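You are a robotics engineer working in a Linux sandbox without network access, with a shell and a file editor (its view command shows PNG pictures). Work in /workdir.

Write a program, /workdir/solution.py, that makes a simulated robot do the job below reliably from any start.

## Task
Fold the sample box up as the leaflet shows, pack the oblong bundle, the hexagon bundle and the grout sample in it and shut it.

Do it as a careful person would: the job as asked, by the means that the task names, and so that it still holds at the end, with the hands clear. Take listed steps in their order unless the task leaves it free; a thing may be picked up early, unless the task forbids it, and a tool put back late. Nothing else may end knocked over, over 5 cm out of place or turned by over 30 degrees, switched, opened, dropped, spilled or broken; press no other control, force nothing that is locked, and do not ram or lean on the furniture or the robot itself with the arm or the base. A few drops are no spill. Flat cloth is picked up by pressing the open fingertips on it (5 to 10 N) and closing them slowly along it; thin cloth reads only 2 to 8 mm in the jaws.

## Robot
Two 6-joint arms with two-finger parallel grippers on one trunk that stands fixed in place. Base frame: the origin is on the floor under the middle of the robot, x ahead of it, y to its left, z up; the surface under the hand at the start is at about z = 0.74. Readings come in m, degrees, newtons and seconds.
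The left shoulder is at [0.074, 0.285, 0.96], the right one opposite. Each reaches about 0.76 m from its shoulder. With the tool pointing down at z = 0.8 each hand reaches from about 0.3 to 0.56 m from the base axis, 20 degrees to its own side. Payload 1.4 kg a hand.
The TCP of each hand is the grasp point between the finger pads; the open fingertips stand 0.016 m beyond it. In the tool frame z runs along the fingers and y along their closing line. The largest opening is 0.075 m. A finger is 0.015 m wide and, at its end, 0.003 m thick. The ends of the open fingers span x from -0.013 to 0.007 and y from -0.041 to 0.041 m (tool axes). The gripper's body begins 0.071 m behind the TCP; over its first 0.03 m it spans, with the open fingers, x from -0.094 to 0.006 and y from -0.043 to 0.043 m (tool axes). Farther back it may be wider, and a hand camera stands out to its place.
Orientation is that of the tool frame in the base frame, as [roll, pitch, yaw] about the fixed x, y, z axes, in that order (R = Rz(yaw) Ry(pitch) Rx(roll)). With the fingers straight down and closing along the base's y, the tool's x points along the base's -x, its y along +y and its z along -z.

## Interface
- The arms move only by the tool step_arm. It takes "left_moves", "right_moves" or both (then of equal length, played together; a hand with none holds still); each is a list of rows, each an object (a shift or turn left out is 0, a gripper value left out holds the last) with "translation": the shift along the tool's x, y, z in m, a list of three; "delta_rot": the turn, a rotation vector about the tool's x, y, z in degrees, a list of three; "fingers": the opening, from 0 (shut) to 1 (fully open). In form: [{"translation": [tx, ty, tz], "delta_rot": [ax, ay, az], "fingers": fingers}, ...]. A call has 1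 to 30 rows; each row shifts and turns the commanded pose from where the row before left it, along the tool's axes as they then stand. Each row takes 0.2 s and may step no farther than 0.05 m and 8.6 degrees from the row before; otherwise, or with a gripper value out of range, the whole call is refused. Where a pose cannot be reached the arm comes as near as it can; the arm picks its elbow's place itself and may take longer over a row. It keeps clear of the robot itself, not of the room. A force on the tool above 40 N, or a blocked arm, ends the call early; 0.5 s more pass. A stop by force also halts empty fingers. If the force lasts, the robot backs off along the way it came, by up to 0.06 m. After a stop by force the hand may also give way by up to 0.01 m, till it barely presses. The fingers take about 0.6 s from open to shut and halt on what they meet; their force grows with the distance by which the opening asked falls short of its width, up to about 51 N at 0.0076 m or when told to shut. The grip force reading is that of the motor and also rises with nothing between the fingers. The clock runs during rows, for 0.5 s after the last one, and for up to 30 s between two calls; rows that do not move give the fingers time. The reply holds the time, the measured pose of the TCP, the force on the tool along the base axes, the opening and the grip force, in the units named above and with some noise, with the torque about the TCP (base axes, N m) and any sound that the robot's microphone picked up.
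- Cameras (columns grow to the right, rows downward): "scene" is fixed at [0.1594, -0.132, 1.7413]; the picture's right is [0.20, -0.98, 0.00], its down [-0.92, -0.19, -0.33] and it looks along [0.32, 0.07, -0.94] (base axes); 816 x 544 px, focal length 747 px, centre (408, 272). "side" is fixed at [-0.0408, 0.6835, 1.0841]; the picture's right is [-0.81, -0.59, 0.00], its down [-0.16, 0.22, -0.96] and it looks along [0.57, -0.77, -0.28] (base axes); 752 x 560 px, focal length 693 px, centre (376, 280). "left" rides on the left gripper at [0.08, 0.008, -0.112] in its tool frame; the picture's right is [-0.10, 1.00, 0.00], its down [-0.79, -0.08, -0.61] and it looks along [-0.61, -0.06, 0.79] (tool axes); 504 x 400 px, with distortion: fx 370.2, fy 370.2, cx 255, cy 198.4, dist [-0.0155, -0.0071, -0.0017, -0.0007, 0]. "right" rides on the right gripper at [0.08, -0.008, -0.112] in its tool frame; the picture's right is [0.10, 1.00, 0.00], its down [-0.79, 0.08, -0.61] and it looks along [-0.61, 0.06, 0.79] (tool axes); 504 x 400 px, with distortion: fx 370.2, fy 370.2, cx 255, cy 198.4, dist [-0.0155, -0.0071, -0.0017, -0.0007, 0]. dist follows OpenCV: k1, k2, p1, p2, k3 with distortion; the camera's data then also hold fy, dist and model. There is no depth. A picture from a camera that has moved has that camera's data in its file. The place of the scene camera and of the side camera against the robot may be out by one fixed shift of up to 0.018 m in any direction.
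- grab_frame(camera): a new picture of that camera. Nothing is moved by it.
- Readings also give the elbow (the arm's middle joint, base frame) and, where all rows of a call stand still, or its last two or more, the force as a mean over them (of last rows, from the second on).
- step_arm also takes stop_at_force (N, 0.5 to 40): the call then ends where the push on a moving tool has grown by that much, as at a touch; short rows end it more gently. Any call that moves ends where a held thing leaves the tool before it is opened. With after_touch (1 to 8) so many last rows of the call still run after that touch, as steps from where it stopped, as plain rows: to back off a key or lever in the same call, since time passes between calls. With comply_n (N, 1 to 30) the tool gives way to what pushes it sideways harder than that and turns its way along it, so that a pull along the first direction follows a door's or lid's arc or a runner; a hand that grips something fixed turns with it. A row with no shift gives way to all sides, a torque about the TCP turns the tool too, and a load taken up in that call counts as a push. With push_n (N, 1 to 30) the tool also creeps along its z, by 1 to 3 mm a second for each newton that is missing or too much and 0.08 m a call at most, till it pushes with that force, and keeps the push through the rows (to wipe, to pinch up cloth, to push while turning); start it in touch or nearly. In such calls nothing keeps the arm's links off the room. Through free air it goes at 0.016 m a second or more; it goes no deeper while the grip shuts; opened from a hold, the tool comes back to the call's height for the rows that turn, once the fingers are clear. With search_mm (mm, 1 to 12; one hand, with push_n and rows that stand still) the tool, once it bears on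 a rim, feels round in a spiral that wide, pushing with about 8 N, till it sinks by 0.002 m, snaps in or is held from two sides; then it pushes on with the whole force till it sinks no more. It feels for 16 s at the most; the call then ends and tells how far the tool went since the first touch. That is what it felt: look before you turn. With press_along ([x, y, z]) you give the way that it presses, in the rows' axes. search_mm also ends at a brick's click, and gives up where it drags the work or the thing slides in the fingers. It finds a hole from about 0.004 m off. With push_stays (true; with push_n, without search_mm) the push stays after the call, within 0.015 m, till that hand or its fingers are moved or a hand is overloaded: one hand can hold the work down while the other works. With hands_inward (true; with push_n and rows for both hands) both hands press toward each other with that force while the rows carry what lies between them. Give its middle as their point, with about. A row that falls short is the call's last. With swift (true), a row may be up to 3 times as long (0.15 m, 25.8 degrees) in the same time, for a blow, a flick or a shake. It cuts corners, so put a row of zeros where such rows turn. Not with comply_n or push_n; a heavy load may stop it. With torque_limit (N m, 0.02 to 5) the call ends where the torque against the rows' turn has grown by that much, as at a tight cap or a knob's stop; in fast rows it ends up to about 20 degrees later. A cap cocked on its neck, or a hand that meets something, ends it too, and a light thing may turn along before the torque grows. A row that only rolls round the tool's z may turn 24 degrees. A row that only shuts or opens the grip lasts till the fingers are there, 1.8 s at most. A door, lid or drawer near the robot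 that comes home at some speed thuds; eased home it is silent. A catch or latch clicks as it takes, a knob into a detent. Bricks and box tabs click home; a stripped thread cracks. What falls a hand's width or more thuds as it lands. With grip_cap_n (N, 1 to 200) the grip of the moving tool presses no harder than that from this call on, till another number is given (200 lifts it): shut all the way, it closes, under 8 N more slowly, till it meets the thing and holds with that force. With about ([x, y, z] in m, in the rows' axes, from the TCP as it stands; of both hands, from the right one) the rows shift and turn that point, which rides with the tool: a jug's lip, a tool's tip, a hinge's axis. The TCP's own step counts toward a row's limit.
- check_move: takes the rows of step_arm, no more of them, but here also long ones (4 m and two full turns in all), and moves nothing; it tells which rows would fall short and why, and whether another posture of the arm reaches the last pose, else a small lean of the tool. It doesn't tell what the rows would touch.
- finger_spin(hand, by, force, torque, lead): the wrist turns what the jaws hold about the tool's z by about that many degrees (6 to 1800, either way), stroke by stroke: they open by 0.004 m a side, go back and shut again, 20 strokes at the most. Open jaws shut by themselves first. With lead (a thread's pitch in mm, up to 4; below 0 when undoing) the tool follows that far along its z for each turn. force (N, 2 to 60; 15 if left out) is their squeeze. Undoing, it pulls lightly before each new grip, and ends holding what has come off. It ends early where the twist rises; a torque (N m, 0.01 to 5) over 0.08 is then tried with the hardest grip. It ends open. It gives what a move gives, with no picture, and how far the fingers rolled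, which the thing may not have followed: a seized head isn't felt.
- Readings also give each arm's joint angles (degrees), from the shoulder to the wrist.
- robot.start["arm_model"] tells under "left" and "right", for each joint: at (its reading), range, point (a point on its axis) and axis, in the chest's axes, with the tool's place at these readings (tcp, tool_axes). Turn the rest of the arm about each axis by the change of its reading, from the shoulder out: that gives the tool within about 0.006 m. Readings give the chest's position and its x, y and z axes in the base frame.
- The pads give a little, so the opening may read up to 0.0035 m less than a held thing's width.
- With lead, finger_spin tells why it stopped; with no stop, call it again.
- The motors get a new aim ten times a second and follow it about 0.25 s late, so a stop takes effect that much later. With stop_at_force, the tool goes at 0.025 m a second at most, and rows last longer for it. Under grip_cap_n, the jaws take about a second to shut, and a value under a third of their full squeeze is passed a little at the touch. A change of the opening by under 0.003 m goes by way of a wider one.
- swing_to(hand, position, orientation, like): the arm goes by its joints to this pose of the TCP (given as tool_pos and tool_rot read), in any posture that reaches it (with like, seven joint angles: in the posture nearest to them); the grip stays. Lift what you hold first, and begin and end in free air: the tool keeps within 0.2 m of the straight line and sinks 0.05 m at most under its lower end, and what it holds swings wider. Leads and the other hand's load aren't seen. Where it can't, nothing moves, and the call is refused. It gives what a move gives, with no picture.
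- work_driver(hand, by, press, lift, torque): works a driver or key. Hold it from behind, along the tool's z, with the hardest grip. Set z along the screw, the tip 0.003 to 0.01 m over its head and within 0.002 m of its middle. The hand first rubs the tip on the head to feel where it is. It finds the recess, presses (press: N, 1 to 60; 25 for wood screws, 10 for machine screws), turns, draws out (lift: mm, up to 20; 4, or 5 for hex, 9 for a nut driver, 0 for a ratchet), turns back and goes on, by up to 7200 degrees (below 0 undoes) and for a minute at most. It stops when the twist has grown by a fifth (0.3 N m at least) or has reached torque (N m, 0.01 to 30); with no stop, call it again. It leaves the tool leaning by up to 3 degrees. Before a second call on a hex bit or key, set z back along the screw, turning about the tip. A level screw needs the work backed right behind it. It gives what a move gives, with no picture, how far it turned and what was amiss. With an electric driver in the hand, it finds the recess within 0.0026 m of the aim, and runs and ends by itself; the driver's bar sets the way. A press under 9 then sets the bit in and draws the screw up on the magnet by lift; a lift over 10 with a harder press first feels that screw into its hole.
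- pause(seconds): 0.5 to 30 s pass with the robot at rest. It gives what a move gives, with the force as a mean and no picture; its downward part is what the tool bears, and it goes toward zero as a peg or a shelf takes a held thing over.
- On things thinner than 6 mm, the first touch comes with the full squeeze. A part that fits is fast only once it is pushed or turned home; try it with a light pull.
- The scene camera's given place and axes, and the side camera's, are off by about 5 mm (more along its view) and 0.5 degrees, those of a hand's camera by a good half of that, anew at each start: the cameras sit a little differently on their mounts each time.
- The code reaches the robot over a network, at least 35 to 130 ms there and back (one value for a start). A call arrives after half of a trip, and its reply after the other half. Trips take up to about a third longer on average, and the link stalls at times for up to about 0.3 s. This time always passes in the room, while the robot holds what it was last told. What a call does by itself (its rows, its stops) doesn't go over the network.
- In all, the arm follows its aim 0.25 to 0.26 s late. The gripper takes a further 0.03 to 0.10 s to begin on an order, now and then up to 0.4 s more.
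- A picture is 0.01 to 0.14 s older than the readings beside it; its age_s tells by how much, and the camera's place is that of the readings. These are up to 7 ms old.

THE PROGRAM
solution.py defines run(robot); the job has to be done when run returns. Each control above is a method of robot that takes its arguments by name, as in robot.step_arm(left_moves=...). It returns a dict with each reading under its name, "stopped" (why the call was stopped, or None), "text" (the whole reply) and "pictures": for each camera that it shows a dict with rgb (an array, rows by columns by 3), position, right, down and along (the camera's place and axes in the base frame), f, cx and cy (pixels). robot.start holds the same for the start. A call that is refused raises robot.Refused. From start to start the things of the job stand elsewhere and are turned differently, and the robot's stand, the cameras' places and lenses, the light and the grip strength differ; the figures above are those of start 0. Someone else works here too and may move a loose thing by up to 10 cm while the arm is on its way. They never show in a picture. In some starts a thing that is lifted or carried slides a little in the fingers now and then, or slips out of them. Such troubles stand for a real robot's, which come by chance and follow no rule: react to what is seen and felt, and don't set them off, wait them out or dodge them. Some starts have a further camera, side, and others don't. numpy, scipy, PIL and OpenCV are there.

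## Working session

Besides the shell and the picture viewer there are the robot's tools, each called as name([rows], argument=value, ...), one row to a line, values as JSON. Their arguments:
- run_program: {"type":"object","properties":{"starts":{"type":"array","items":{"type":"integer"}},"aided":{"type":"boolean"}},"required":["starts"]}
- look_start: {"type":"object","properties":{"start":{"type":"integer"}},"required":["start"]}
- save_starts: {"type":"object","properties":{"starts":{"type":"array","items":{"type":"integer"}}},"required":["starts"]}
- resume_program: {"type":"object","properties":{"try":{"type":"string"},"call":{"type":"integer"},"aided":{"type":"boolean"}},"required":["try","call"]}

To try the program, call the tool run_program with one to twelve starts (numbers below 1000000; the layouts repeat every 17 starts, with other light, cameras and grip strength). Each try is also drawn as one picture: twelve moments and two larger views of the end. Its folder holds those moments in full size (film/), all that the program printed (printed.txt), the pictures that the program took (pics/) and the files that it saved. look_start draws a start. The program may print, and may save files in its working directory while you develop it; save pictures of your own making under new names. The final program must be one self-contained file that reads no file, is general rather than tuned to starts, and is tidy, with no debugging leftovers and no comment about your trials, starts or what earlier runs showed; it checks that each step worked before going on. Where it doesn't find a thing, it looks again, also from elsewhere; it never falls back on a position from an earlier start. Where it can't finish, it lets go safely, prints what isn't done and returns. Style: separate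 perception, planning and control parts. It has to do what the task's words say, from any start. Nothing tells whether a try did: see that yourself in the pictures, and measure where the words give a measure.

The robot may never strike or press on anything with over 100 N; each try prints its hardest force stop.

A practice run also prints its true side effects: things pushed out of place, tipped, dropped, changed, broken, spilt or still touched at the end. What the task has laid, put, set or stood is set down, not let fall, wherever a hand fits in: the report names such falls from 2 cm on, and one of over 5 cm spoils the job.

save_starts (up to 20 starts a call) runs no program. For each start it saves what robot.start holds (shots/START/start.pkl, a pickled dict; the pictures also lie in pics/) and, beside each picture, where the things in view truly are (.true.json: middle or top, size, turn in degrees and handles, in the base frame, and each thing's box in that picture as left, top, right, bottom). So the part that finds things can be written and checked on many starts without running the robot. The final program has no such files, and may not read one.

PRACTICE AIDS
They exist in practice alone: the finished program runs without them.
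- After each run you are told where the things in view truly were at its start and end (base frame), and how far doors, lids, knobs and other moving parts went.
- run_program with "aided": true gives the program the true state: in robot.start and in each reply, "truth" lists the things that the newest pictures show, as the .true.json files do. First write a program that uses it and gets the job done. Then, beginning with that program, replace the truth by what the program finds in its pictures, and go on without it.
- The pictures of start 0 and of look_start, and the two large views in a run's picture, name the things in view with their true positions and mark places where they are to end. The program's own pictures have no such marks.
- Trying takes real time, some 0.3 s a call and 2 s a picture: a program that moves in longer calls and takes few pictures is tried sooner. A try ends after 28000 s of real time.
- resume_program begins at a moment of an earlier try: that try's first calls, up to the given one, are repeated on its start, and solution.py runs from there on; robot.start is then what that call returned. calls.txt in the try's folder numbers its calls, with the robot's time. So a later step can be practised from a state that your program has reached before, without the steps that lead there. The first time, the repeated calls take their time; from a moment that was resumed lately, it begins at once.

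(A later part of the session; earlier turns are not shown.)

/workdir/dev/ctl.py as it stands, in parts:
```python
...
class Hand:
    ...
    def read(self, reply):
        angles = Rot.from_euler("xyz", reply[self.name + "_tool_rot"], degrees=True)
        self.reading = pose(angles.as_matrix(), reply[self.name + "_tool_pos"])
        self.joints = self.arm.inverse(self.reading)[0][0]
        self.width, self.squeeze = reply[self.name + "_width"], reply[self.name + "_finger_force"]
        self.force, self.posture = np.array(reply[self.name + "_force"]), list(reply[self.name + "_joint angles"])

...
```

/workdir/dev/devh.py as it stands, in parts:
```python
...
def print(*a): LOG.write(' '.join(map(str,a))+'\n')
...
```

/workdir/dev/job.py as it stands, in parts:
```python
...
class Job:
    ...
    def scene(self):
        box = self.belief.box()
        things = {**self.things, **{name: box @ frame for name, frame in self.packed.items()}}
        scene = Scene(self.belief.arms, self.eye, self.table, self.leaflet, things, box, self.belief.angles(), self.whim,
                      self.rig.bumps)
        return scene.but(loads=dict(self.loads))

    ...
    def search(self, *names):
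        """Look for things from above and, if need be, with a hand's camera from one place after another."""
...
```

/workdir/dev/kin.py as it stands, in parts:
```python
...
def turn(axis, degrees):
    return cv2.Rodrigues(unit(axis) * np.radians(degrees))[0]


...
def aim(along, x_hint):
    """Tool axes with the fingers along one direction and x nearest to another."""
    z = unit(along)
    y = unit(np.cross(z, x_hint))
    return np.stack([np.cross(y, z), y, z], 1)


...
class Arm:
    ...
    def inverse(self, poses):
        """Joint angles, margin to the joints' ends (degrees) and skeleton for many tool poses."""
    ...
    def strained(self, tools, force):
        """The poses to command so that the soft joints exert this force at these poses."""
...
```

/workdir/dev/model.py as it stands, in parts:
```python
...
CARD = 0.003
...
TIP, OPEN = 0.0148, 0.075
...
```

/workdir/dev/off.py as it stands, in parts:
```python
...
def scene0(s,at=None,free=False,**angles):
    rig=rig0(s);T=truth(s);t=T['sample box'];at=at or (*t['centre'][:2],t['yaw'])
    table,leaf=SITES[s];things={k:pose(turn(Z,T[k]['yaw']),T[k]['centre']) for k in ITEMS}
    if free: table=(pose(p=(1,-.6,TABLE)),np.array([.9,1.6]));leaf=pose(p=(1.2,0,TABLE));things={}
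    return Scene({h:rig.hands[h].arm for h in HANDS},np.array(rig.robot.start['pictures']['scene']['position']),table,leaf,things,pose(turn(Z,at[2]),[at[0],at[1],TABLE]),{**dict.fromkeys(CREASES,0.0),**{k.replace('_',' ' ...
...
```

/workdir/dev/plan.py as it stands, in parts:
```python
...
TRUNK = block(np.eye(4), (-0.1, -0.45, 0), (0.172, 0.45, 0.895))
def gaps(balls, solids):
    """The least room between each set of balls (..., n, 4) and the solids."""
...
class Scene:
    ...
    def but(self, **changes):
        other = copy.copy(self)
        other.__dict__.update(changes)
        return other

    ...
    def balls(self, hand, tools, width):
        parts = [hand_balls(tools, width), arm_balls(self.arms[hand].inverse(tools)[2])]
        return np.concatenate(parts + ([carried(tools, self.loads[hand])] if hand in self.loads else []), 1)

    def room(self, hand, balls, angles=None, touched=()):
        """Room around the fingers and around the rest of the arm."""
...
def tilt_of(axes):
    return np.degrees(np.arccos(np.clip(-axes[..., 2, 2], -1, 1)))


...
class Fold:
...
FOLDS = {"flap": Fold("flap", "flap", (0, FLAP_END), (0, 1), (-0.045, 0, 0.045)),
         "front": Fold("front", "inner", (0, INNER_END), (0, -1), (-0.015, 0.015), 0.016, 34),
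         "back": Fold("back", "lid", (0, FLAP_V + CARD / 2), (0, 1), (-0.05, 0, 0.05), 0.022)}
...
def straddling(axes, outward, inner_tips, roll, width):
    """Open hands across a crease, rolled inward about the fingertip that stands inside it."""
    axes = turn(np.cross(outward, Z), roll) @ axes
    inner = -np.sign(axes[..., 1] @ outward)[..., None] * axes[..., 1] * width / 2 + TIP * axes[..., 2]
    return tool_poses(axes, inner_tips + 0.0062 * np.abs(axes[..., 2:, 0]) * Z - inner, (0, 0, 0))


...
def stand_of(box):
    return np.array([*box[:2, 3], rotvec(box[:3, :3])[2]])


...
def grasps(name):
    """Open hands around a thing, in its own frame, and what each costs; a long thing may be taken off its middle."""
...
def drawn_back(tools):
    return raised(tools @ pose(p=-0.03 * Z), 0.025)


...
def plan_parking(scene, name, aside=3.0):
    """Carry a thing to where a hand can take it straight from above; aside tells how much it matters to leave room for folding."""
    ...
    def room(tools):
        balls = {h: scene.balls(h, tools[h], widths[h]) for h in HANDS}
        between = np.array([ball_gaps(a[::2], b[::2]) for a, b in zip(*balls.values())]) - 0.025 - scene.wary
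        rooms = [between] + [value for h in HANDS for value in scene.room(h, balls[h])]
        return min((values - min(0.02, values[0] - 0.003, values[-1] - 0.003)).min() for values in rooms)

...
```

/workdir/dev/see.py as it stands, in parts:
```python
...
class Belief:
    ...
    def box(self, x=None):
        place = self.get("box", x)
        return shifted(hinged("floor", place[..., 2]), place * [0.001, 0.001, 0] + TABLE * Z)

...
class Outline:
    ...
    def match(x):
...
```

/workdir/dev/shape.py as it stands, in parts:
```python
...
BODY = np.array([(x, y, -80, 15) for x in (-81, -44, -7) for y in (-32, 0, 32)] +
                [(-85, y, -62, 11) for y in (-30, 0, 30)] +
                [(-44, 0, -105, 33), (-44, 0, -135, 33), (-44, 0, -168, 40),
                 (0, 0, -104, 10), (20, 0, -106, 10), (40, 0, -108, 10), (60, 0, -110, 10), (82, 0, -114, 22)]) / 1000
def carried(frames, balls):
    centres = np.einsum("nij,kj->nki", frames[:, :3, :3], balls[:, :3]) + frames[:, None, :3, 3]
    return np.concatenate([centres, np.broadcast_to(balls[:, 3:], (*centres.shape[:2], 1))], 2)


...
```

View /tmp/p.png

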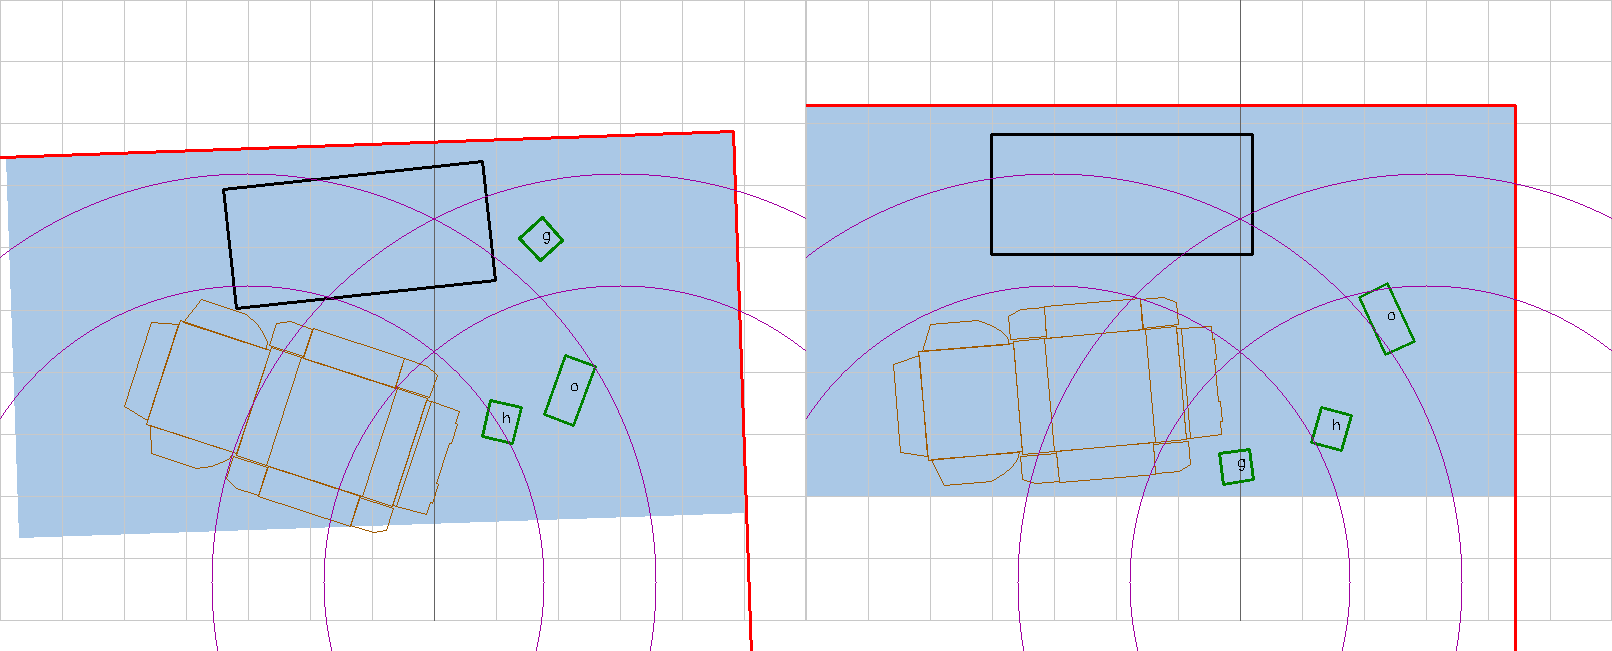

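```bash
cd /workdir/dev; cat > t9.py <<'E'
exec(open('/workdir/dev/off.py').read())
def why(scene,crease,stances,place,h='left',press=26):
    fold=FOLDS[crease]
    for s,yaw,lean in stances:
        axes=(aim(-Z, s * fold.along - np.tan(np.radians(yaw)) * fold.outward) @ turn(Y, -lean))[None]
        tips=fold.edge + (0.006 - OPEN) * fold.outward + np.outer([place], fold.along) + CARD * Z
        tools=scene.box@np.stack([straddling(axes, fold.outward, tips, roll, OPEN) for roll in (-3, 15,22,29)], 1)[0]
        arm = scene.arms[h];command = arm.strained(tools, -press * Z)
        way = np.linalg.norm(command[:, :3, 3] - tools[:, :3, 3], axis=1)
        angle = np.degrees(Rot.from_matrix(command[:, :3, :3] @ tools[:, :3, :3].transpose(0, 2, 1)).magnitude())
        print(s,lean,place,'way',(1000*way).round(),'ang',angle.round(),'room',(1000*gaps(carried(command, BODY), [TRUNK])).round(),'m',arm.inverse(command)[1].round())
for s in (4,14,0):
  sc=scene0(s).but(things={});print(s)
  for p in (-.055,.055): why(sc,'far',[(s,8,l) for s in(-1,1) for l in(7,)],p)
E
python3 t9.py; grep -n "def strained" -A8 kin.py; grep -h "PLAN.*lift" ../runs/04[12]_*/log.txt | awk '{c=$4; if($4=="near"||$4=="far"){ if($5=="wing") c=$4"w"}; print c, ($5=="wing"?$6:$5)}' | sort | awk '{a[$1]=a[$1]" "$2} END{for(k in a) print k,a[k]}' | cut -c1-260
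```

```text
4
-1 7 -0.055 way [ 76. 119. 139. 157.] ang [10. 21. 26. 30.] room [141.  73.  46.  21.] m [23. 23. 24. 24.]
1 7 -0.055 way [ 72. 112. 129. 145.] ang [ 8. 20. 24. 28.] room [149.  89.  67.  46.] m [48. 55. 47. 39.]
-1 7 0.055 way [ 70. 114. 133. 152.] ang [ 9. 21. 25. 29.] room [174. 103.  76.  50.] m [39. 41. 41. 33.]
1 7 0.055 way [ 70. 114. 134. 153.] ang [ 9. 21. 25. 29.] room [180. 114.  89.  66.] m [37. 40. 40. 33.]
14
-1 7 -0.055 way [ 96. 133. 151. 168.] ang [12. 23. 27. 31.] room [154.  88.  63.  39.] m [13. 12. 12. 13.]
1 7 -0.055 way [ 90. 123. 138. 152.] ang [10. 21. 24. 27.] room [162. 105.  84.  65.] m [34. 58. 65. 58.]
-1 7 0.055 way [ 83. 125. 145. 164.] ang [10. 22. 27. 31.] room [183. 112.  85.  59.] m [26. 27. 28. 28.]
1 7 0.055 way [ 80. 119. 137. 154.] ang [ 9. 21. 25. 29.] room [189. 126. 103.  81.] m [43. 53. 53. 44.]
0
-1 7 -0.055 way [141. 151. 161. 169.] ang [17. 23. 25. 28.] room [268. 225. 206. 190.] m [-24. -26. -28. -29.]
1 7 -0.055 way [131. 138. 144. 151.] ang [12. 18. 20. 22.] room [264. 219. 202. 184.] m [-31.  -9.  -0.   9.]
-1 7 0.055 way [105. 128. 137. 146.] ang [14. 21. 24. 27.] room [219. 169. 152. 136.] m [-15. -20. -21. -23.]
1 7 0.055 way [ 92. 111. 119. 126.] ang [ 9. 17. 19. 21.] room [216. 164. 146. 131.] m [27. 52. 57. 62.]
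143:    def strained(self, tools, force):
144-        """The poses to command so that the soft joints exert this force at these poses."""
145-        shoulder, elbow, _, neck, wrist, motor = self.inverse(tools)[2].transpose(1, 0, 2)
146-        normal = unit(np.cross(Z, wrist - self.point[0]))
147-        joints = [(self.point[0] + 0 * wrist, Z + 0 * wrist), (shoulder, normal), (elbow, normal), (neck, normal),
148-                  (wrist, unit(wrist - motor)), (wrist, tools[:, :3, 2])]
149-        out = tools.copy()
150-        for (point, axis), stiffness in list(zip(joints, STIFFNESS))[::-1]:
151-            give = np.radians(np.cross(axis, tools[:, :3, 3] - point) @ force / stiffness)
nearw  0.05 0.05 0.05 0.06 0.06 0.06 0.06 0.06 0.06 0.06 0.06 0.06 0.06 0.06 0.06 0.07 0.12 0.18 0.18
near  0.05 0.05 0.05 0.05 0.05 0.05 0.05 0.05 0.05 0.05 0.05 0.05 0.05 0.11 0.13 0.14 0.20 0.26 0.46
front  0.06 0.07 0.08 0.09 0.11 0.11 0.12 0.12 0.12 0.13 0.13 0.14 0.20 0.22 0.25 0.30 1.02
farw  0.13 0.14 0.14 0.14 0.14 0.14 0.14 0.15 0.15 0.15 0.24 0.26 0.27 0.34 0.40 0.70 0.71 0.73 1.03 1.25
far  0.07 0.11 0.37 0.44 0.46 0.46 0.47 0.48 0.49 0.52 0.59 0.82 0.82 0.84 0.85 0.93 0.98 1.38 1.77 1.83 1.85 1.88 1.88 1.88 1.89 1.90 1.91 1.96 2.08 2.09
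lift  0.55 0.74 0.76 0.78 0.79 0.79 0.80 0.80 0.81 0.82 0.82 0.83 0.83 0.86 0.93 0.94 1.02
flap  0.05 0.05 0.05 0.05 0.05 0.05 0.05 0.05 0.05 0.05 0.05 0.05 0.05 0.05 0.05 0.05 0.05
```

```bash
cd /workdir; python3 - <<'E'
import re,glob
for f in sorted(glob.glob('runs/04[12]_*/log.txt')):
    cur=None;out=[]
    for l in open(f):
        m=re.match(r'PLAN \d+ lift ([a-z ]+) ([\d.]+) (\w) c=.*tilt=(\d+) az=(\S+) x=(\S+)',l)
        if m: cur=[m.group(1).replace(' wing','w'),m.group(2),m.group(3),'t'+m.group(4)];out.append(cur)
        m=re.search(r'rolled.*?w=([\d.]+)',l)
        if m and cur: cur.append(str(round(float(m.group(1)))))
    if 'start4' in f: out=out[:1]
    print(f[5:-8],' | '.join(' '.join(c) for c in out if len(c)>5 or float(c[1])>.8))
E
```

```text
041_start0 far 0.44 l t7 61 55 | front 0.12 r t7 58 53 | farw 0.14 l t7 52 48 | nearw 0.06 l t7 47 54
041_start1 near 0.46 l t7 48 47 50 | far 0.84 l t7 59 | front 0.22 r t7 55 52 | farw 0.73 l t7 50 53
041_start11 far 0.46 l t7 50 51 | far 0.59 l t7 48 51 | front 0.11 r t7 55 50 | farw 0.14 l t7 47 48 | nearw 0.06 l t7 47 57
041_start3 near 0.05 l t7 47 53 | far 0.11 l t7 49 57 | front 0.20 r t7 56 50 50 | nearw 0.06 l t7 47 51
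041_start7 near 0.11 l t7 55 49 | far 0.82 l t7 61 50 49 | front 0.25 r t7 59 51 | farw 0.70 l t7 49 54 | nearw 0.06 l t7 50 46 50
041_start8 near 0.05 l t7 47 56 | far 0.47 l t7 58 54 | front 1.02 r t13 57 50 | farw 0.13 l t7 49 50 | nearw 0.06 l t7 48 49
041_start9 near 0.05 l t7 47 49 | far 0.49 l t7 50 49 | front 0.13 r t7 59 51 | farw 0.14 l t7 48 54 | nearw 0.06 l t7 47 47 53 | flap 0.05 l t7 50 55
042_start10 
042_start12 far 0.93 l t7 49 | front 0.07 r t7 55 51 | farw 0.24 l t7 48 48 49 | farw 0.40 l t7 50 50 55 | nearw 0.05 l t7 48 47 47 50
042_start13 far 0.98 l t7 50 50 | front 0.06 r t7 57 51 | farw 1.03 l t7 47 48 | farw 1.25 l t8 50 | nearw 0.06 l t7 48 47 50 47 | flap 0.05 l t7 48 53
042_start14 far 0.82 r t7 58 | near 0.05 l t7 50 53 | front 0.08 r t7 60 51 | farw 0.27 l t7 48 54 | nearw 0.07 l t7 47 53
042_start15 far 1.38 l t7 50 57 | near 0.05 l t7 50 57 | front 0.13 r t7 55 53 | farw 0.34 l t7 50 50 | nearw 0.05 l t7 48 56
042_start16 far 0.37 l t7 61 50 | front 0.11 r t7 59 49 49 48
042_start2 near 0.14 l t7 49 49 52 47 | near 0.26 l t7 53 47 47 47 | far 0.52 l t7 56 50 | front 0.14 r t7 51 50 | farw 0.15 l t7 48 49 | nearw 0.06 l t7 50 50
042_start4 far 1.77 l t15 48 47
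042_start5 far 0.07 l t7 48 58 | front 0.09 r t7 51 50 | farw 0.14 l t7 49 50 | nearw 0.12 l t7 48 52
042_start6 near 0.05 r t7 47 53 | far 0.48 l t7 52 55 | front 0.12 r t7 51 51 | farw 0.14 l t7 57 50 | nearw 0.06 l t7 47 55
042_start7 near 0.13 l t7 48 50 | far 0.85 l t7 55 54 | front 0.30 r t7 58 52 | farw 0.71 l t7 48 51 | nearw 0.06 l t7 47 57
042_start9 near 0.05 l t7 48 57 | far 0.46 l t7 48 55 | front 0.12 r t7 53 51 | farw 0.15 l t7 50 54 | nearw 0.06 l t7 49 53
```

```bash
cd /workdir/dev; cat > t9.py <<'E'
exec(open('/workdir/dev/off.py').read())
sc=scene0(2);name='hexagon bundle';print(stand_of(sc.leaflet)*[100,100,1],stand_of(sc.table[0])*[100,100,1])
for dx in (0,.01,.02):
    sc=scene0(2);sc.things[name][0,3]+=dx
    holds,cost=grasps(name);tools=sc.things[name]@holds;K=np.stack([drawn_back(tools),tools],1)
    m=sc.arms['right'].inverse(K)[1].reshape(-1,2);i=np.argsort(-m.min(1))[:5]
    for k in i:
        r=[sc.room('right',sc.balls('right',K[k,j][None],OPEN),None,('table',name) if j else ()) for j in (0,1)]
        print(dx,m[k].round(),'tilt',tilt_of(tools[k]).round(),'pitchdir',tools[k,2,0].round(1),[[int(1000*y[0]) for y in x] for x in r])
    print(plan_parking(sc,name)[0])
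E
python3 t9.py; grep "SPOT.* h " ../runs/042_start2/log.txt | head -3; grep -n "def inverse" -A42 kin.py
```

```text
[62.5 12.5  2. ] [ 86.5 -50.    0. ]
0 [48. 36.] tilt 49.0 pitchdir -0.7 [[28, 44], [16, 14]]
0 [40. 28.] tilt 49.0 pitchdir -0.8 [[28, 38], [19, 9]]
0 [34. 24.] tilt 49.0 pitchdir -0.7 [[28, 47], [28, 14]]
0 [30. 22.] tilt 49.0 pitchdir -0.7 [[2, 30], [-9, 10]]
0 [31. 21.] tilt 43.0 pitchdir -0.7 [[25, 31], [9, 7]]
1.2072413793407482
0.01 [42. 30.] tilt 49.0 pitchdir -0.7 [[28, 35], [11, 14]]
0.01 [34. 23.] tilt 49.0 pitchdir -0.8 [[28, 38], [19, 9]]
0.01 [28. 18.] tilt 49.0 pitchdir -0.7 [[28, 45], [29, 14]]
0.01 [25. 16.] tilt 49.0 pitchdir -0.7 [[0, 22], [-9, 3]]
0.01 [25. 15.] tilt 43.0 pitchdir -0.7 [[24, 21], [5, 7]]
2.30183387477841
0.02 [36. 24.] tilt 49.0 pitchdir -0.7 [[25, 25], [11, 14]]
0.02 [28. 17.] tilt 49.0 pitchdir -0.8 [[28, 38], [19, 9]]
0.02 [22. 12.] tilt 49.0 pitchdir -0.7 [[28, 43], [29, 14]]
0.02 [19. 10.] tilt 49.0 pitchdir -0.7 [[-7, 17], [-8, -4]]
0.02 [19.  9.] tilt 43.0 pitchdir -0.7 [[19, 15], [6, 8]]
2.403803997884154
  SPOT right h 0.88 [ 684. -168.] (array([ 0., -6.]), -3)
  SPOT right h 0.87 [ 699. -144.] (array([15., 18.]), -3)
101:    def inverse(self, poses):
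102-        """Joint angles, margin to the joints' ends (degrees) and skeleton for many tool poses."""
103-        poses = np.asarray(poses).reshape(-1, 4, 4)
104-        R = poses[:, :3, :3]
105-        wrist = poses[:, :3, 3] + R @ self.wrist_in_tool
106-        d = wrist - self.point[0]
107-        heading = np.arctan2(d[:, 1], d[:, 0])
108-        out = np.stack([np.cos(heading), np.sin(heading), 0 * heading], 1)
109-        normal = np.cross(Z, out)
110-        side = np.sign(np.cross(self.axis[1], self.tool[:3, 2]) @ self.axis[4])
111-        neck_axis = side * unit(np.cross(normal, R[:, :, 2]) + 1e-12)
112-        neck_turn = ((neck_axis * out).sum(1) + 1j * neck_axis[:, 2]) / self.neck_axis
113-        neck_turn /= np.abs(neck_turn)
114-        goal = np.hypot(d[:, 0], d[:, 1]) + 1j * d[:, 2] - self.neck * neck_turn - self.shoulder
115-        a, b, c = abs(self.upper), abs(self.fore), np.abs(goal)
116-        cos = (a * a + c * c - b * b) / (2 * a * c)
117-        upper = a * goal / c * np.exp(1j * np.arccos(np.clip(cos, -1, 1)))
118-        pitch = -np.degrees(np.angle([upper / self.upper, (goal - upper) / self.fore, neck_turn]))
119-        sign = np.sign(self.axis[1:4] @ self.axis[1])
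120-        change = np.column_stack([np.degrees(heading - self.heading) * np.sign(self.axis[0, 2]),
121-                                  pitch[0], (pitch[1] - pitch[0]) * sign[1], (pitch[2] - pitch[1]) * sign[2],
122-                                  self._wrist_angles(R, normal, neck_axis) - self.wrist_at])
123-        middle = self.range.mean(1)
124-        q = middle + wrap(self.at + change - middle)
125-        margin = np.minimum(q - self.range[:, 0], self.range[:, 1] - q).min(1)
126-        margin = np.minimum(margin, (a + b - 0.004 - c) * 600)
127-        lift = lambda w: self.point[0] + w.real[:, None] * out + w.imag[:, None] * Z
128-        shoulder = np.full(len(R), self.shoulder)
129-        crook = upper + (goal - upper) * self.crook
130-        skeleton = np.stack([lift(shoulder), lift(shoulder + upper), lift(shoulder + crook), lift(shoulder + goal),
131-                             wrist, wrist - 0.06 * neck_axis], 1)
132-        return q, margin, skeleton
133-
134-    def axes(self, q):
135-        """A point on each joint's axis and its direction, at these joint angles."""
136-        T, points, axes = np.eye(4), [], []
137-        for point, axis, change in zip(self.point, self.axis, q - self.at):
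138-            points.append(apply(T, point))
139-            axes.append(T[:3, :3] @ axis)
140-            T = T @ about(point, axis, change)
141-        return np.array(points), np.array(axes)
142-
143-    def strained(self, tools, force):
```

```bash
cd /workdir; sed -n 1,12p runs/042_start2/log.txt | cut -c1-120; grep "SPOT.* g " runs/042_start10/log.txt | awk '$4>0.3 && $2!="scene"' | cut -c1-80 | head; python3 -c "
import cv2,numpy as np,glob
a=cv2.imread(glob.glob('shots/10/pics/*scene.png')[0]);b=cv2.imread(glob.glob('shots/10/pics/*right.png')[0]);c=cv2.imread(glob.glob('shots/10/pics/*left.png')[0])
cv2.imwrite('/tmp/m.png',np.hstack([a,np.vstack([cv2.resize(x,(343,272)) for x in (b,c)])]))"
```

```text
PLAN 0 survey 0.87 [132.9840440138605, 122.02974033518147, 85.05127903106904] 0.00 - | -
  SPOT right o 0.81 [ 383. -222.] (array([-1., -4.]), 1)
  SPOT right h 0.88 [ 684. -168.] (array([ 0., -6.]), -3)
  SPOT right g 0.73 [ 301. -132.] (array([ 1., -1.]), -1)
PLAN 2 carry grout sample 0.22 - | -
7 LOOK lrs 58-0 36-0 114-20  box 2 2 0 
  SPOT right g 0.84 [ 301. -127.] (array([1., 4.]), -1)
  CHECK 14 taken  0 r: w=46.7 miss=[ 0. -1. -2.]
20 LOOK rls 0-0 56-0 114-20  box 1 3 0 
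  CHECK 25 put  0 r: w=46.7 miss=[ 1. -0. -6.]
PLAN 26 carry oblong bundle 0.45 - | -
31 LOOK lrs 59-0 33-0 114-21  box 2 4 0 
  SPOT right g 0.34 [251.   7.] (array([4., 1.]), 4)
```

View /tmp/m.png

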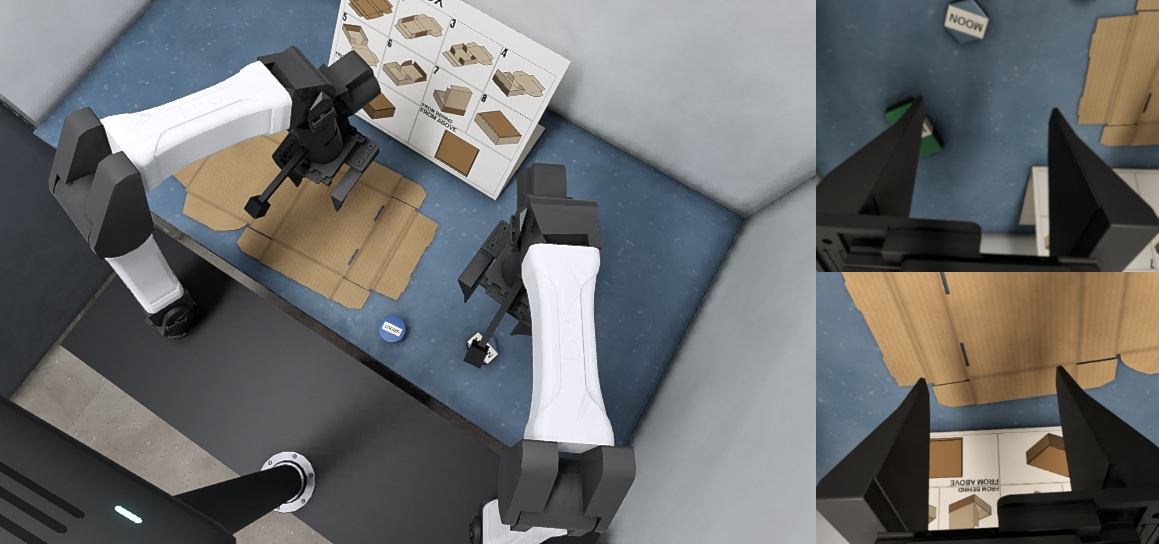

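```bash
cd /workdir/dev; ls ../shots | tr '\n' ' '; cat util.py | head -24; sed -n '/^class View/,/^def /p' see.py | head -95; cat /tmp/h.py
```

```text
0 1 10 11 12 13 14 15 16 2 3 4 5 6 7 8 9 import json,pickle,numpy as np,cv2
from PIL import Image
def start(s): return pickle.load(open(f'/workdir/shots/{s}/start.pkl','rb'))
def truth(s):
    T={}
    for c in ['scene','left','right','side']:
        try:
            for t in json.load(open(f'/workdir/shots/{s}/pics/000_{c}.true.json'))['things']: T[t['name']]=t
        except Exception as e: pass
    return T
def proj(p,P):
    P=np.asarray(P,float)-np.array(p['position'])
    x=P@np.array(p['right']);y=P@np.array(p['down']);z=P@np.array(p['along'])
    x=x/z;y=y/z
    if 'dist' in p:
        k1,k2,p1,p2,k3=p['dist'];r=x*x+y*y;g=1+k1*r+k2*r*r+k3*r**3
        x,y=x*g+2*p1*x*y+p2*(r+2*x*x),y*g+p1*(r+2*y*y)+2*p2*x*y
    return np.stack([p['f']*x+p['cx'],p.get('fy',p['f'])*y+p['cy']],-1)
def ortho(p,c,yaw,ext,res=0.0005,z=0.743):
    u=np.arange(ext[0],ext[1],res);v=np.arange(ext[3],ext[2],-res)
    U,V=np.meshgrid(u,v);a=np.radians(yaw)
    P=np.stack([c[0]+U*np.cos(a)-V*np.sin(a),c[1]+U*np.sin(a)+V*np.cos(a),np.full(U.shape,z)],-1)
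    q=proj(p,P).astype(np.float32)
    return cv2.remap(p['rgb'],q[...,0],q[...,1],cv2.INTER_CUBIC)
class View:
    """One picture with its camera's data. 'tint' is log(red/blue): high on card, low on the table."""

    def __init__(self, name, picture, joints=None, cast=0.0):
        self.name, self.joints, self.rgb = name, joints, picture["rgb"]
        axes = np.array([picture[k] for k in ("right", "down", "along")], float).T
        self.given = pose(Rot.from_matrix(axes).as_matrix(), picture["position"])
        self.f, self.centre = picture["f"], np.array([picture["cx"], picture["cy"]]) - 0.5
        self.focal = np.array([self.f, picture.get("fy", self.f)])
        self.dist = np.array(picture.get("dist", np.zeros(5)), float)
        self.size = np.array(self.rgb.shape[1::-1])
        smooth = cv2.GaussianBlur(self.rgb.astype(np.float32), (0, 0), 0.7)
        self.warmth = smooth[..., 0] - smooth[..., 2]
        self.tint = np.log(smooth[..., 0] + 12) - np.log(smooth[..., 2] + 12) - cast
        self.light = np.log(smooth.mean(2) + 12)
        self.green = np.log(smooth[..., 1] + 12) - np.log(smooth[..., 0] + 12) / 2 - np.log(smooth[..., 2] + 12) / 2
        self.card = cv2.morphologyEx(np.uint8(self.tint > 0.2), cv2.MORPH_CLOSE, np.ones((5, 5))) > 0
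        self.lines, self.table = self.find_lines(), (self.tint < -0.15) & ~self.card
        self.kind = np.float32(self.card) - self.table

    def leave_out(self, camera, arms, things):
        """Given what may stand before the box, 'kind' is 1 on card, -1 where the box is surely not, and else 0."""
        arms, things = self.covered(camera, arms), self.covered(camera, things)
        blue = ~self.card & ~things & (self.tint < -0.28)
        self.table = blue & ~arms
        self.kind = np.float32(self.card) - (blue & (self.light > 4.2) | ~self.card & ~things & ~arms & ((self.light > 4.0) | (self.tint < -0.15)))

    def covered(self, camera, balls):
        pixels, depth = self.project(camera, balls[:, :3])
        mask = np.zeros(self.card.shape, np.uint8)
        for centre, far, radius in zip(pixels, depth, balls[:, 3]):
            if far > 0.02:
                cv2.circle(mask, tuple(centre.astype(int).tolist()), int(self.f * (1.2 * radius + 0.006 * far) / far) + 2, 1, -1)
        return cv2.morphologyEx(mask, cv2.MORPH_CLOSE, np.ones((17, 17))) > 0

    def find_lines(self):
        """How sharply the card's brightness changes: high along cut edges and where one panel stands before another."""
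        red, inner = np.log(self.rgb[..., 0] + np.float32(25)), cv2.erode(np.float32(self.card), np.ones((3, 3)))
        blur = lambda image, by: cv2.GaussianBlur(image * inner, (0, 0), by) / (cv2.GaussianBlur(inner, (0, 0), by) + 1e-3)
        size = 1.0 if self.name in HANDS else 0.7
        return blur(np.abs(blur(red, 0.7 * size) - blur(red, 2.2 * size)), 1.6 * size) * inner

    def cast(self):
        """The camera's colour cast: how far card and table together lie off their usual tints."""
        lit = self.tint[self.light > 4.3]
        usual = [np.median(part) - tint for part, tint in ((lit[lit > 0.24], 0.4), (lit[lit < -0.22], -0.41))
                 if len(part) > 3000]
        return float(np.mean(usual)) if usual else 0.0

    def project(self, camera, points):
        local = (np.asarray(points, float) - camera[:3, 3]) @ camera[:3, :3]
        xy = np.clip(local[..., :2] / np.maximum(local[..., 2:], 1e-3), -1.5, 1.5)
        x, y = xy[..., 0], xy[..., 1]
        k1, k2, p1, p2, k3 = self.dist
        r = x * x + y * y
        gain = 1 + r * (k1 + r * (k2 + r * k3))
        bent = np.stack([x * gain + 2 * p1 * x * y + p2 * (r + 2 * x * x),
                         y * gain + p1 * (r + 2 * y * y) + 2 * p2 * x * y], -1)
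        return bent * self.focal + self.centre, local[..., 2]

    def rays(self, camera, pixels):
        K = np.array([[self.focal[0], 0, self.centre[0]], [0, self.focal[1], self.centre[1]], [0, 0, 1]])
        xy = cv2.undistortPoints(np.asarray(pixels, float).reshape(-1, 1, 2), K, self.dist).reshape(-1, 2)
        return np.column_stack([xy, np.ones(len(xy))]) @ camera[:3, :3].T

    def holds(self, pixels, border=3):
        return ((pixels > border) & (pixels < self.size - 1 - border)).all(-1)

    @staticmethod
    def sample(image, pixels, outside=np.nan):
        pixels = np.asarray(pixels, np.float32)
        return cv2.remap(image, pixels[..., 0], pixels[..., 1], cv2.INTER_LINEAR,
                         borderMode=cv2.BORDER_CONSTANT, borderValue=outside)


class Edges:
    """Points along all the edges of the blank's panels."""

    def __init__(self, spacing=0.004):
        self.names = list(PANELS)
        rings = [(i, PANELS[n][3]) for i, n in enumerate(self.names)] + [(0, s[::-1]) for s in SLOTS]
        rows = []
        for panel, ring in rings:
            for a, b in zip(ring, np.roll(ring, -1, 0)):
                count = int(np.linalg.norm(b - a) / spacing)
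                t = unit(b - a + 1e-12)
                rows += [(panel, *(a + (b - a) * (i + 0.5) / count), t[1], -t[0]) for i in range(count)]
        rows = np.array(rows)
        self.panel, self.point, self.out = rows[:, 0].astype(int), rows[:, 1:3], rows[:, 3:5]
        self.hulls = []
        for name in self.names:
            hull = cv2.convexHull(np.float32(PANELS[name][3]))[:, 0].astype(float)
            normal = unit(np.roll(hull, -1, 0) - hull)[:, ::-1] * [1, -1]
            self.hulls.append((normal, (normal * hull).sum(1)))
        beyond = self.point + 0.0007 * self.out
exec(open('/workdir/dev/off.py').read())
SV=pickle.load(open('/tmp/surv.pkl','rb'))
def sv(s):
    rig=rig0(s);B=rig.belief;B.mean,B.cov=SV[s];P=rig.robot.start['pictures'];return B,[rig.view(c,P[c]) for c in ('scene',*HANDS)]
```

save_starts(starts=[17,18,19,20,21,22,23,24,25,26,27,28,29,30,31,32,33,34,35,36])

```text
shots/17: start.pkl, pics/000_scene.true.json, pics/000_right.true.json, pics/000_left.true.json, pics/000_side.true.json
shots/18: start.pkl, pics/000_scene.true.json, pics/000_right.true.json, pics/000_left.true.json, pics/000_side.true.json
shots/19: start.pkl, pics/000_scene.true.json, pics/000_right.true.json, pics/000_left.true.json, pics/000_side.true.json
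shots/20: start.pkl, pics/000_scene.true.json, pics/000_right.true.json, pics/000_left.true.json, pics/000_side.true.json
shots/21: start.pkl, pics/000_scene.true.json, pics/000_right.true.json, pics/000_left.true.json, pics/000_side.true.json
shots/22: start.pkl, pics/000_scene.true.json, pics/000_right.true.json, pics/000_left.true.json, pics/000_side.true.json
shots/23: start.pkl, pics/000_scene.true.json, pics/000_right.true.json, pics/000_left.true.json, pics/000_side.true.json
shots/24: start.pkl, pics/000_scene.true.json, pics/000_right.true.json, pics/000_left.true.json, pics/000_side.true.json
shots/25: start.pkl, pics/000_scene.true.json, pics/000_right.true.json, pics/000_left.true.json, pics/000_side.true.json
shots/26: start.pkl, pics/000_scene.true.json, pics/000_right.true.json, pics/000_left.true.json, pics/000_side.true.json
shots/27: start.pkl, pics/000_scene.true.json, pics/000_right.true.json, pics/000_left.true.json, pics/000_side.true.json
shots/28: start.pkl, pics/000_scene.true.json, pics/000_right.true.json, pics/000_left.true.json, pics/000_side.true.json
shots/29: start.pkl, pics/000_scene.true.json, pics/000_right.true.json, pics/000_left.true.json, pics/000_side.true.json
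shots/30: start.pkl, pics/000_scene.true.json, pics/000_right.true.json, pics/000_left.true.json, pics/000_side.true.json
shots/31: start.pkl, pics/000_scene.true.json, pics/000_right.true.json, pics/000_left.true.json, pics/000_side.true.json
shots/32: start.pkl, pics/000_scene.true.json, pics/000_right.true.json, pics/000_left.true.json, pics/000_side.true.json
shots/33: start.pkl, pics/000_scene.true.json, pics/000_right.true.json, pics/000_left.true.json, pics/000_side.true.json
shots/34: start.pkl, pics/000_scene.true.json, pics/000_right.true.json, pics/000_left.true.json, pics/000_side.true.json
shots/35: start.pkl, pics/000_scene.true.json, pics/000_right.true.json, pics/000_left.true.json, pics/000_side.true.json
shots/36: start.pkl, pics/000_scene.true.json, pics/000_right.true.json, pics/000_left.true.json, pics/000_side.true.json
```

save_starts(starts=[37,38,39,40,41,42,43,44,45,46,47,48,49,50,51,52,53,54,55,56])

```text
shots/37: start.pkl, pics/000_scene.true.json, pics/000_right.true.json, pics/000_left.true.json, pics/000_side.true.json
shots/38: start.pkl, pics/000_scene.true.json, pics/000_right.true.json, pics/000_left.true.json, pics/000_side.true.json
shots/39: start.pkl, pics/000_scene.true.json, pics/000_right.true.json, pics/000_left.true.json, pics/000_side.true.json
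shots/40: start.pkl, pics/000_scene.true.json, pics/000_right.true.json, pics/000_left.true.json, pics/000_side.true.json
shots/41: start.pkl, pics/000_scene.true.json, pics/000_right.true.json, pics/000_left.true.json, pics/000_side.true.json
shots/42: start.pkl, pics/000_scene.true.json, pics/000_right.true.json, pics/000_left.true.json, pics/000_side.true.json
shots/43: start.pkl, pics/000_scene.true.json, pics/000_right.true.json, pics/000_left.true.json, pics/000_side.true.json
shots/44: start.pkl, pics/000_scene.true.json, pics/000_right.true.json, pics/000_left.true.json, pics/000_side.true.json
shots/45: start.pkl, pics/000_scene.true.json, pics/000_right.true.json, pics/000_left.true.json, pics/000_side.true.json
shots/46: start.pkl, pics/000_scene.true.json, pics/000_right.true.json, pics/000_left.true.json, pics/000_side.true.json
shots/47: start.pkl, pics/000_scene.true.json, pics/000_right.true.json, pics/000_left.true.json, pics/000_side.true.json
shots/48: start.pkl, pics/000_scene.true.json, pics/000_right.true.json, pics/000_left.true.json, pics/000_side.true.json
shots/49: start.pkl, pics/000_scene.true.json, pics/000_right.true.json, pics/000_left.true.json, pics/000_side.true.json
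shots/50: start.pkl, pics/000_scene.true.json, pics/000_right.true.json, pics/000_left.true.json, pics/000_side.true.json
shots/51: start.pkl, pics/000_scene.true.json, pics/000_right.true.json, pics/000_left.true.json, pics/000_side.true.json
shots/52: start.pkl, pics/000_scene.true.json, pics/000_right.true.json, pics/000_left.true.json, pics/000_side.true.json
shots/53: start.pkl, pics/000_scene.true.json, pics/000_right.true.json, pics/000_left.true.json, pics/000_side.true.json
shots/54: start.pkl, pics/000_scene.true.json, pics/000_right.true.json, pics/000_left.true.json, pics/000_side.true.json
shots/55: start.pkl, pics/000_scene.true.json, pics/000_right.true.json, pics/000_left.true.json, pics/000_side.true.json
shots/56: start.pkl, pics/000_scene.true.json, pics/000_right.true.json, pics/000_left.true.json, pics/000_side.true.json
```

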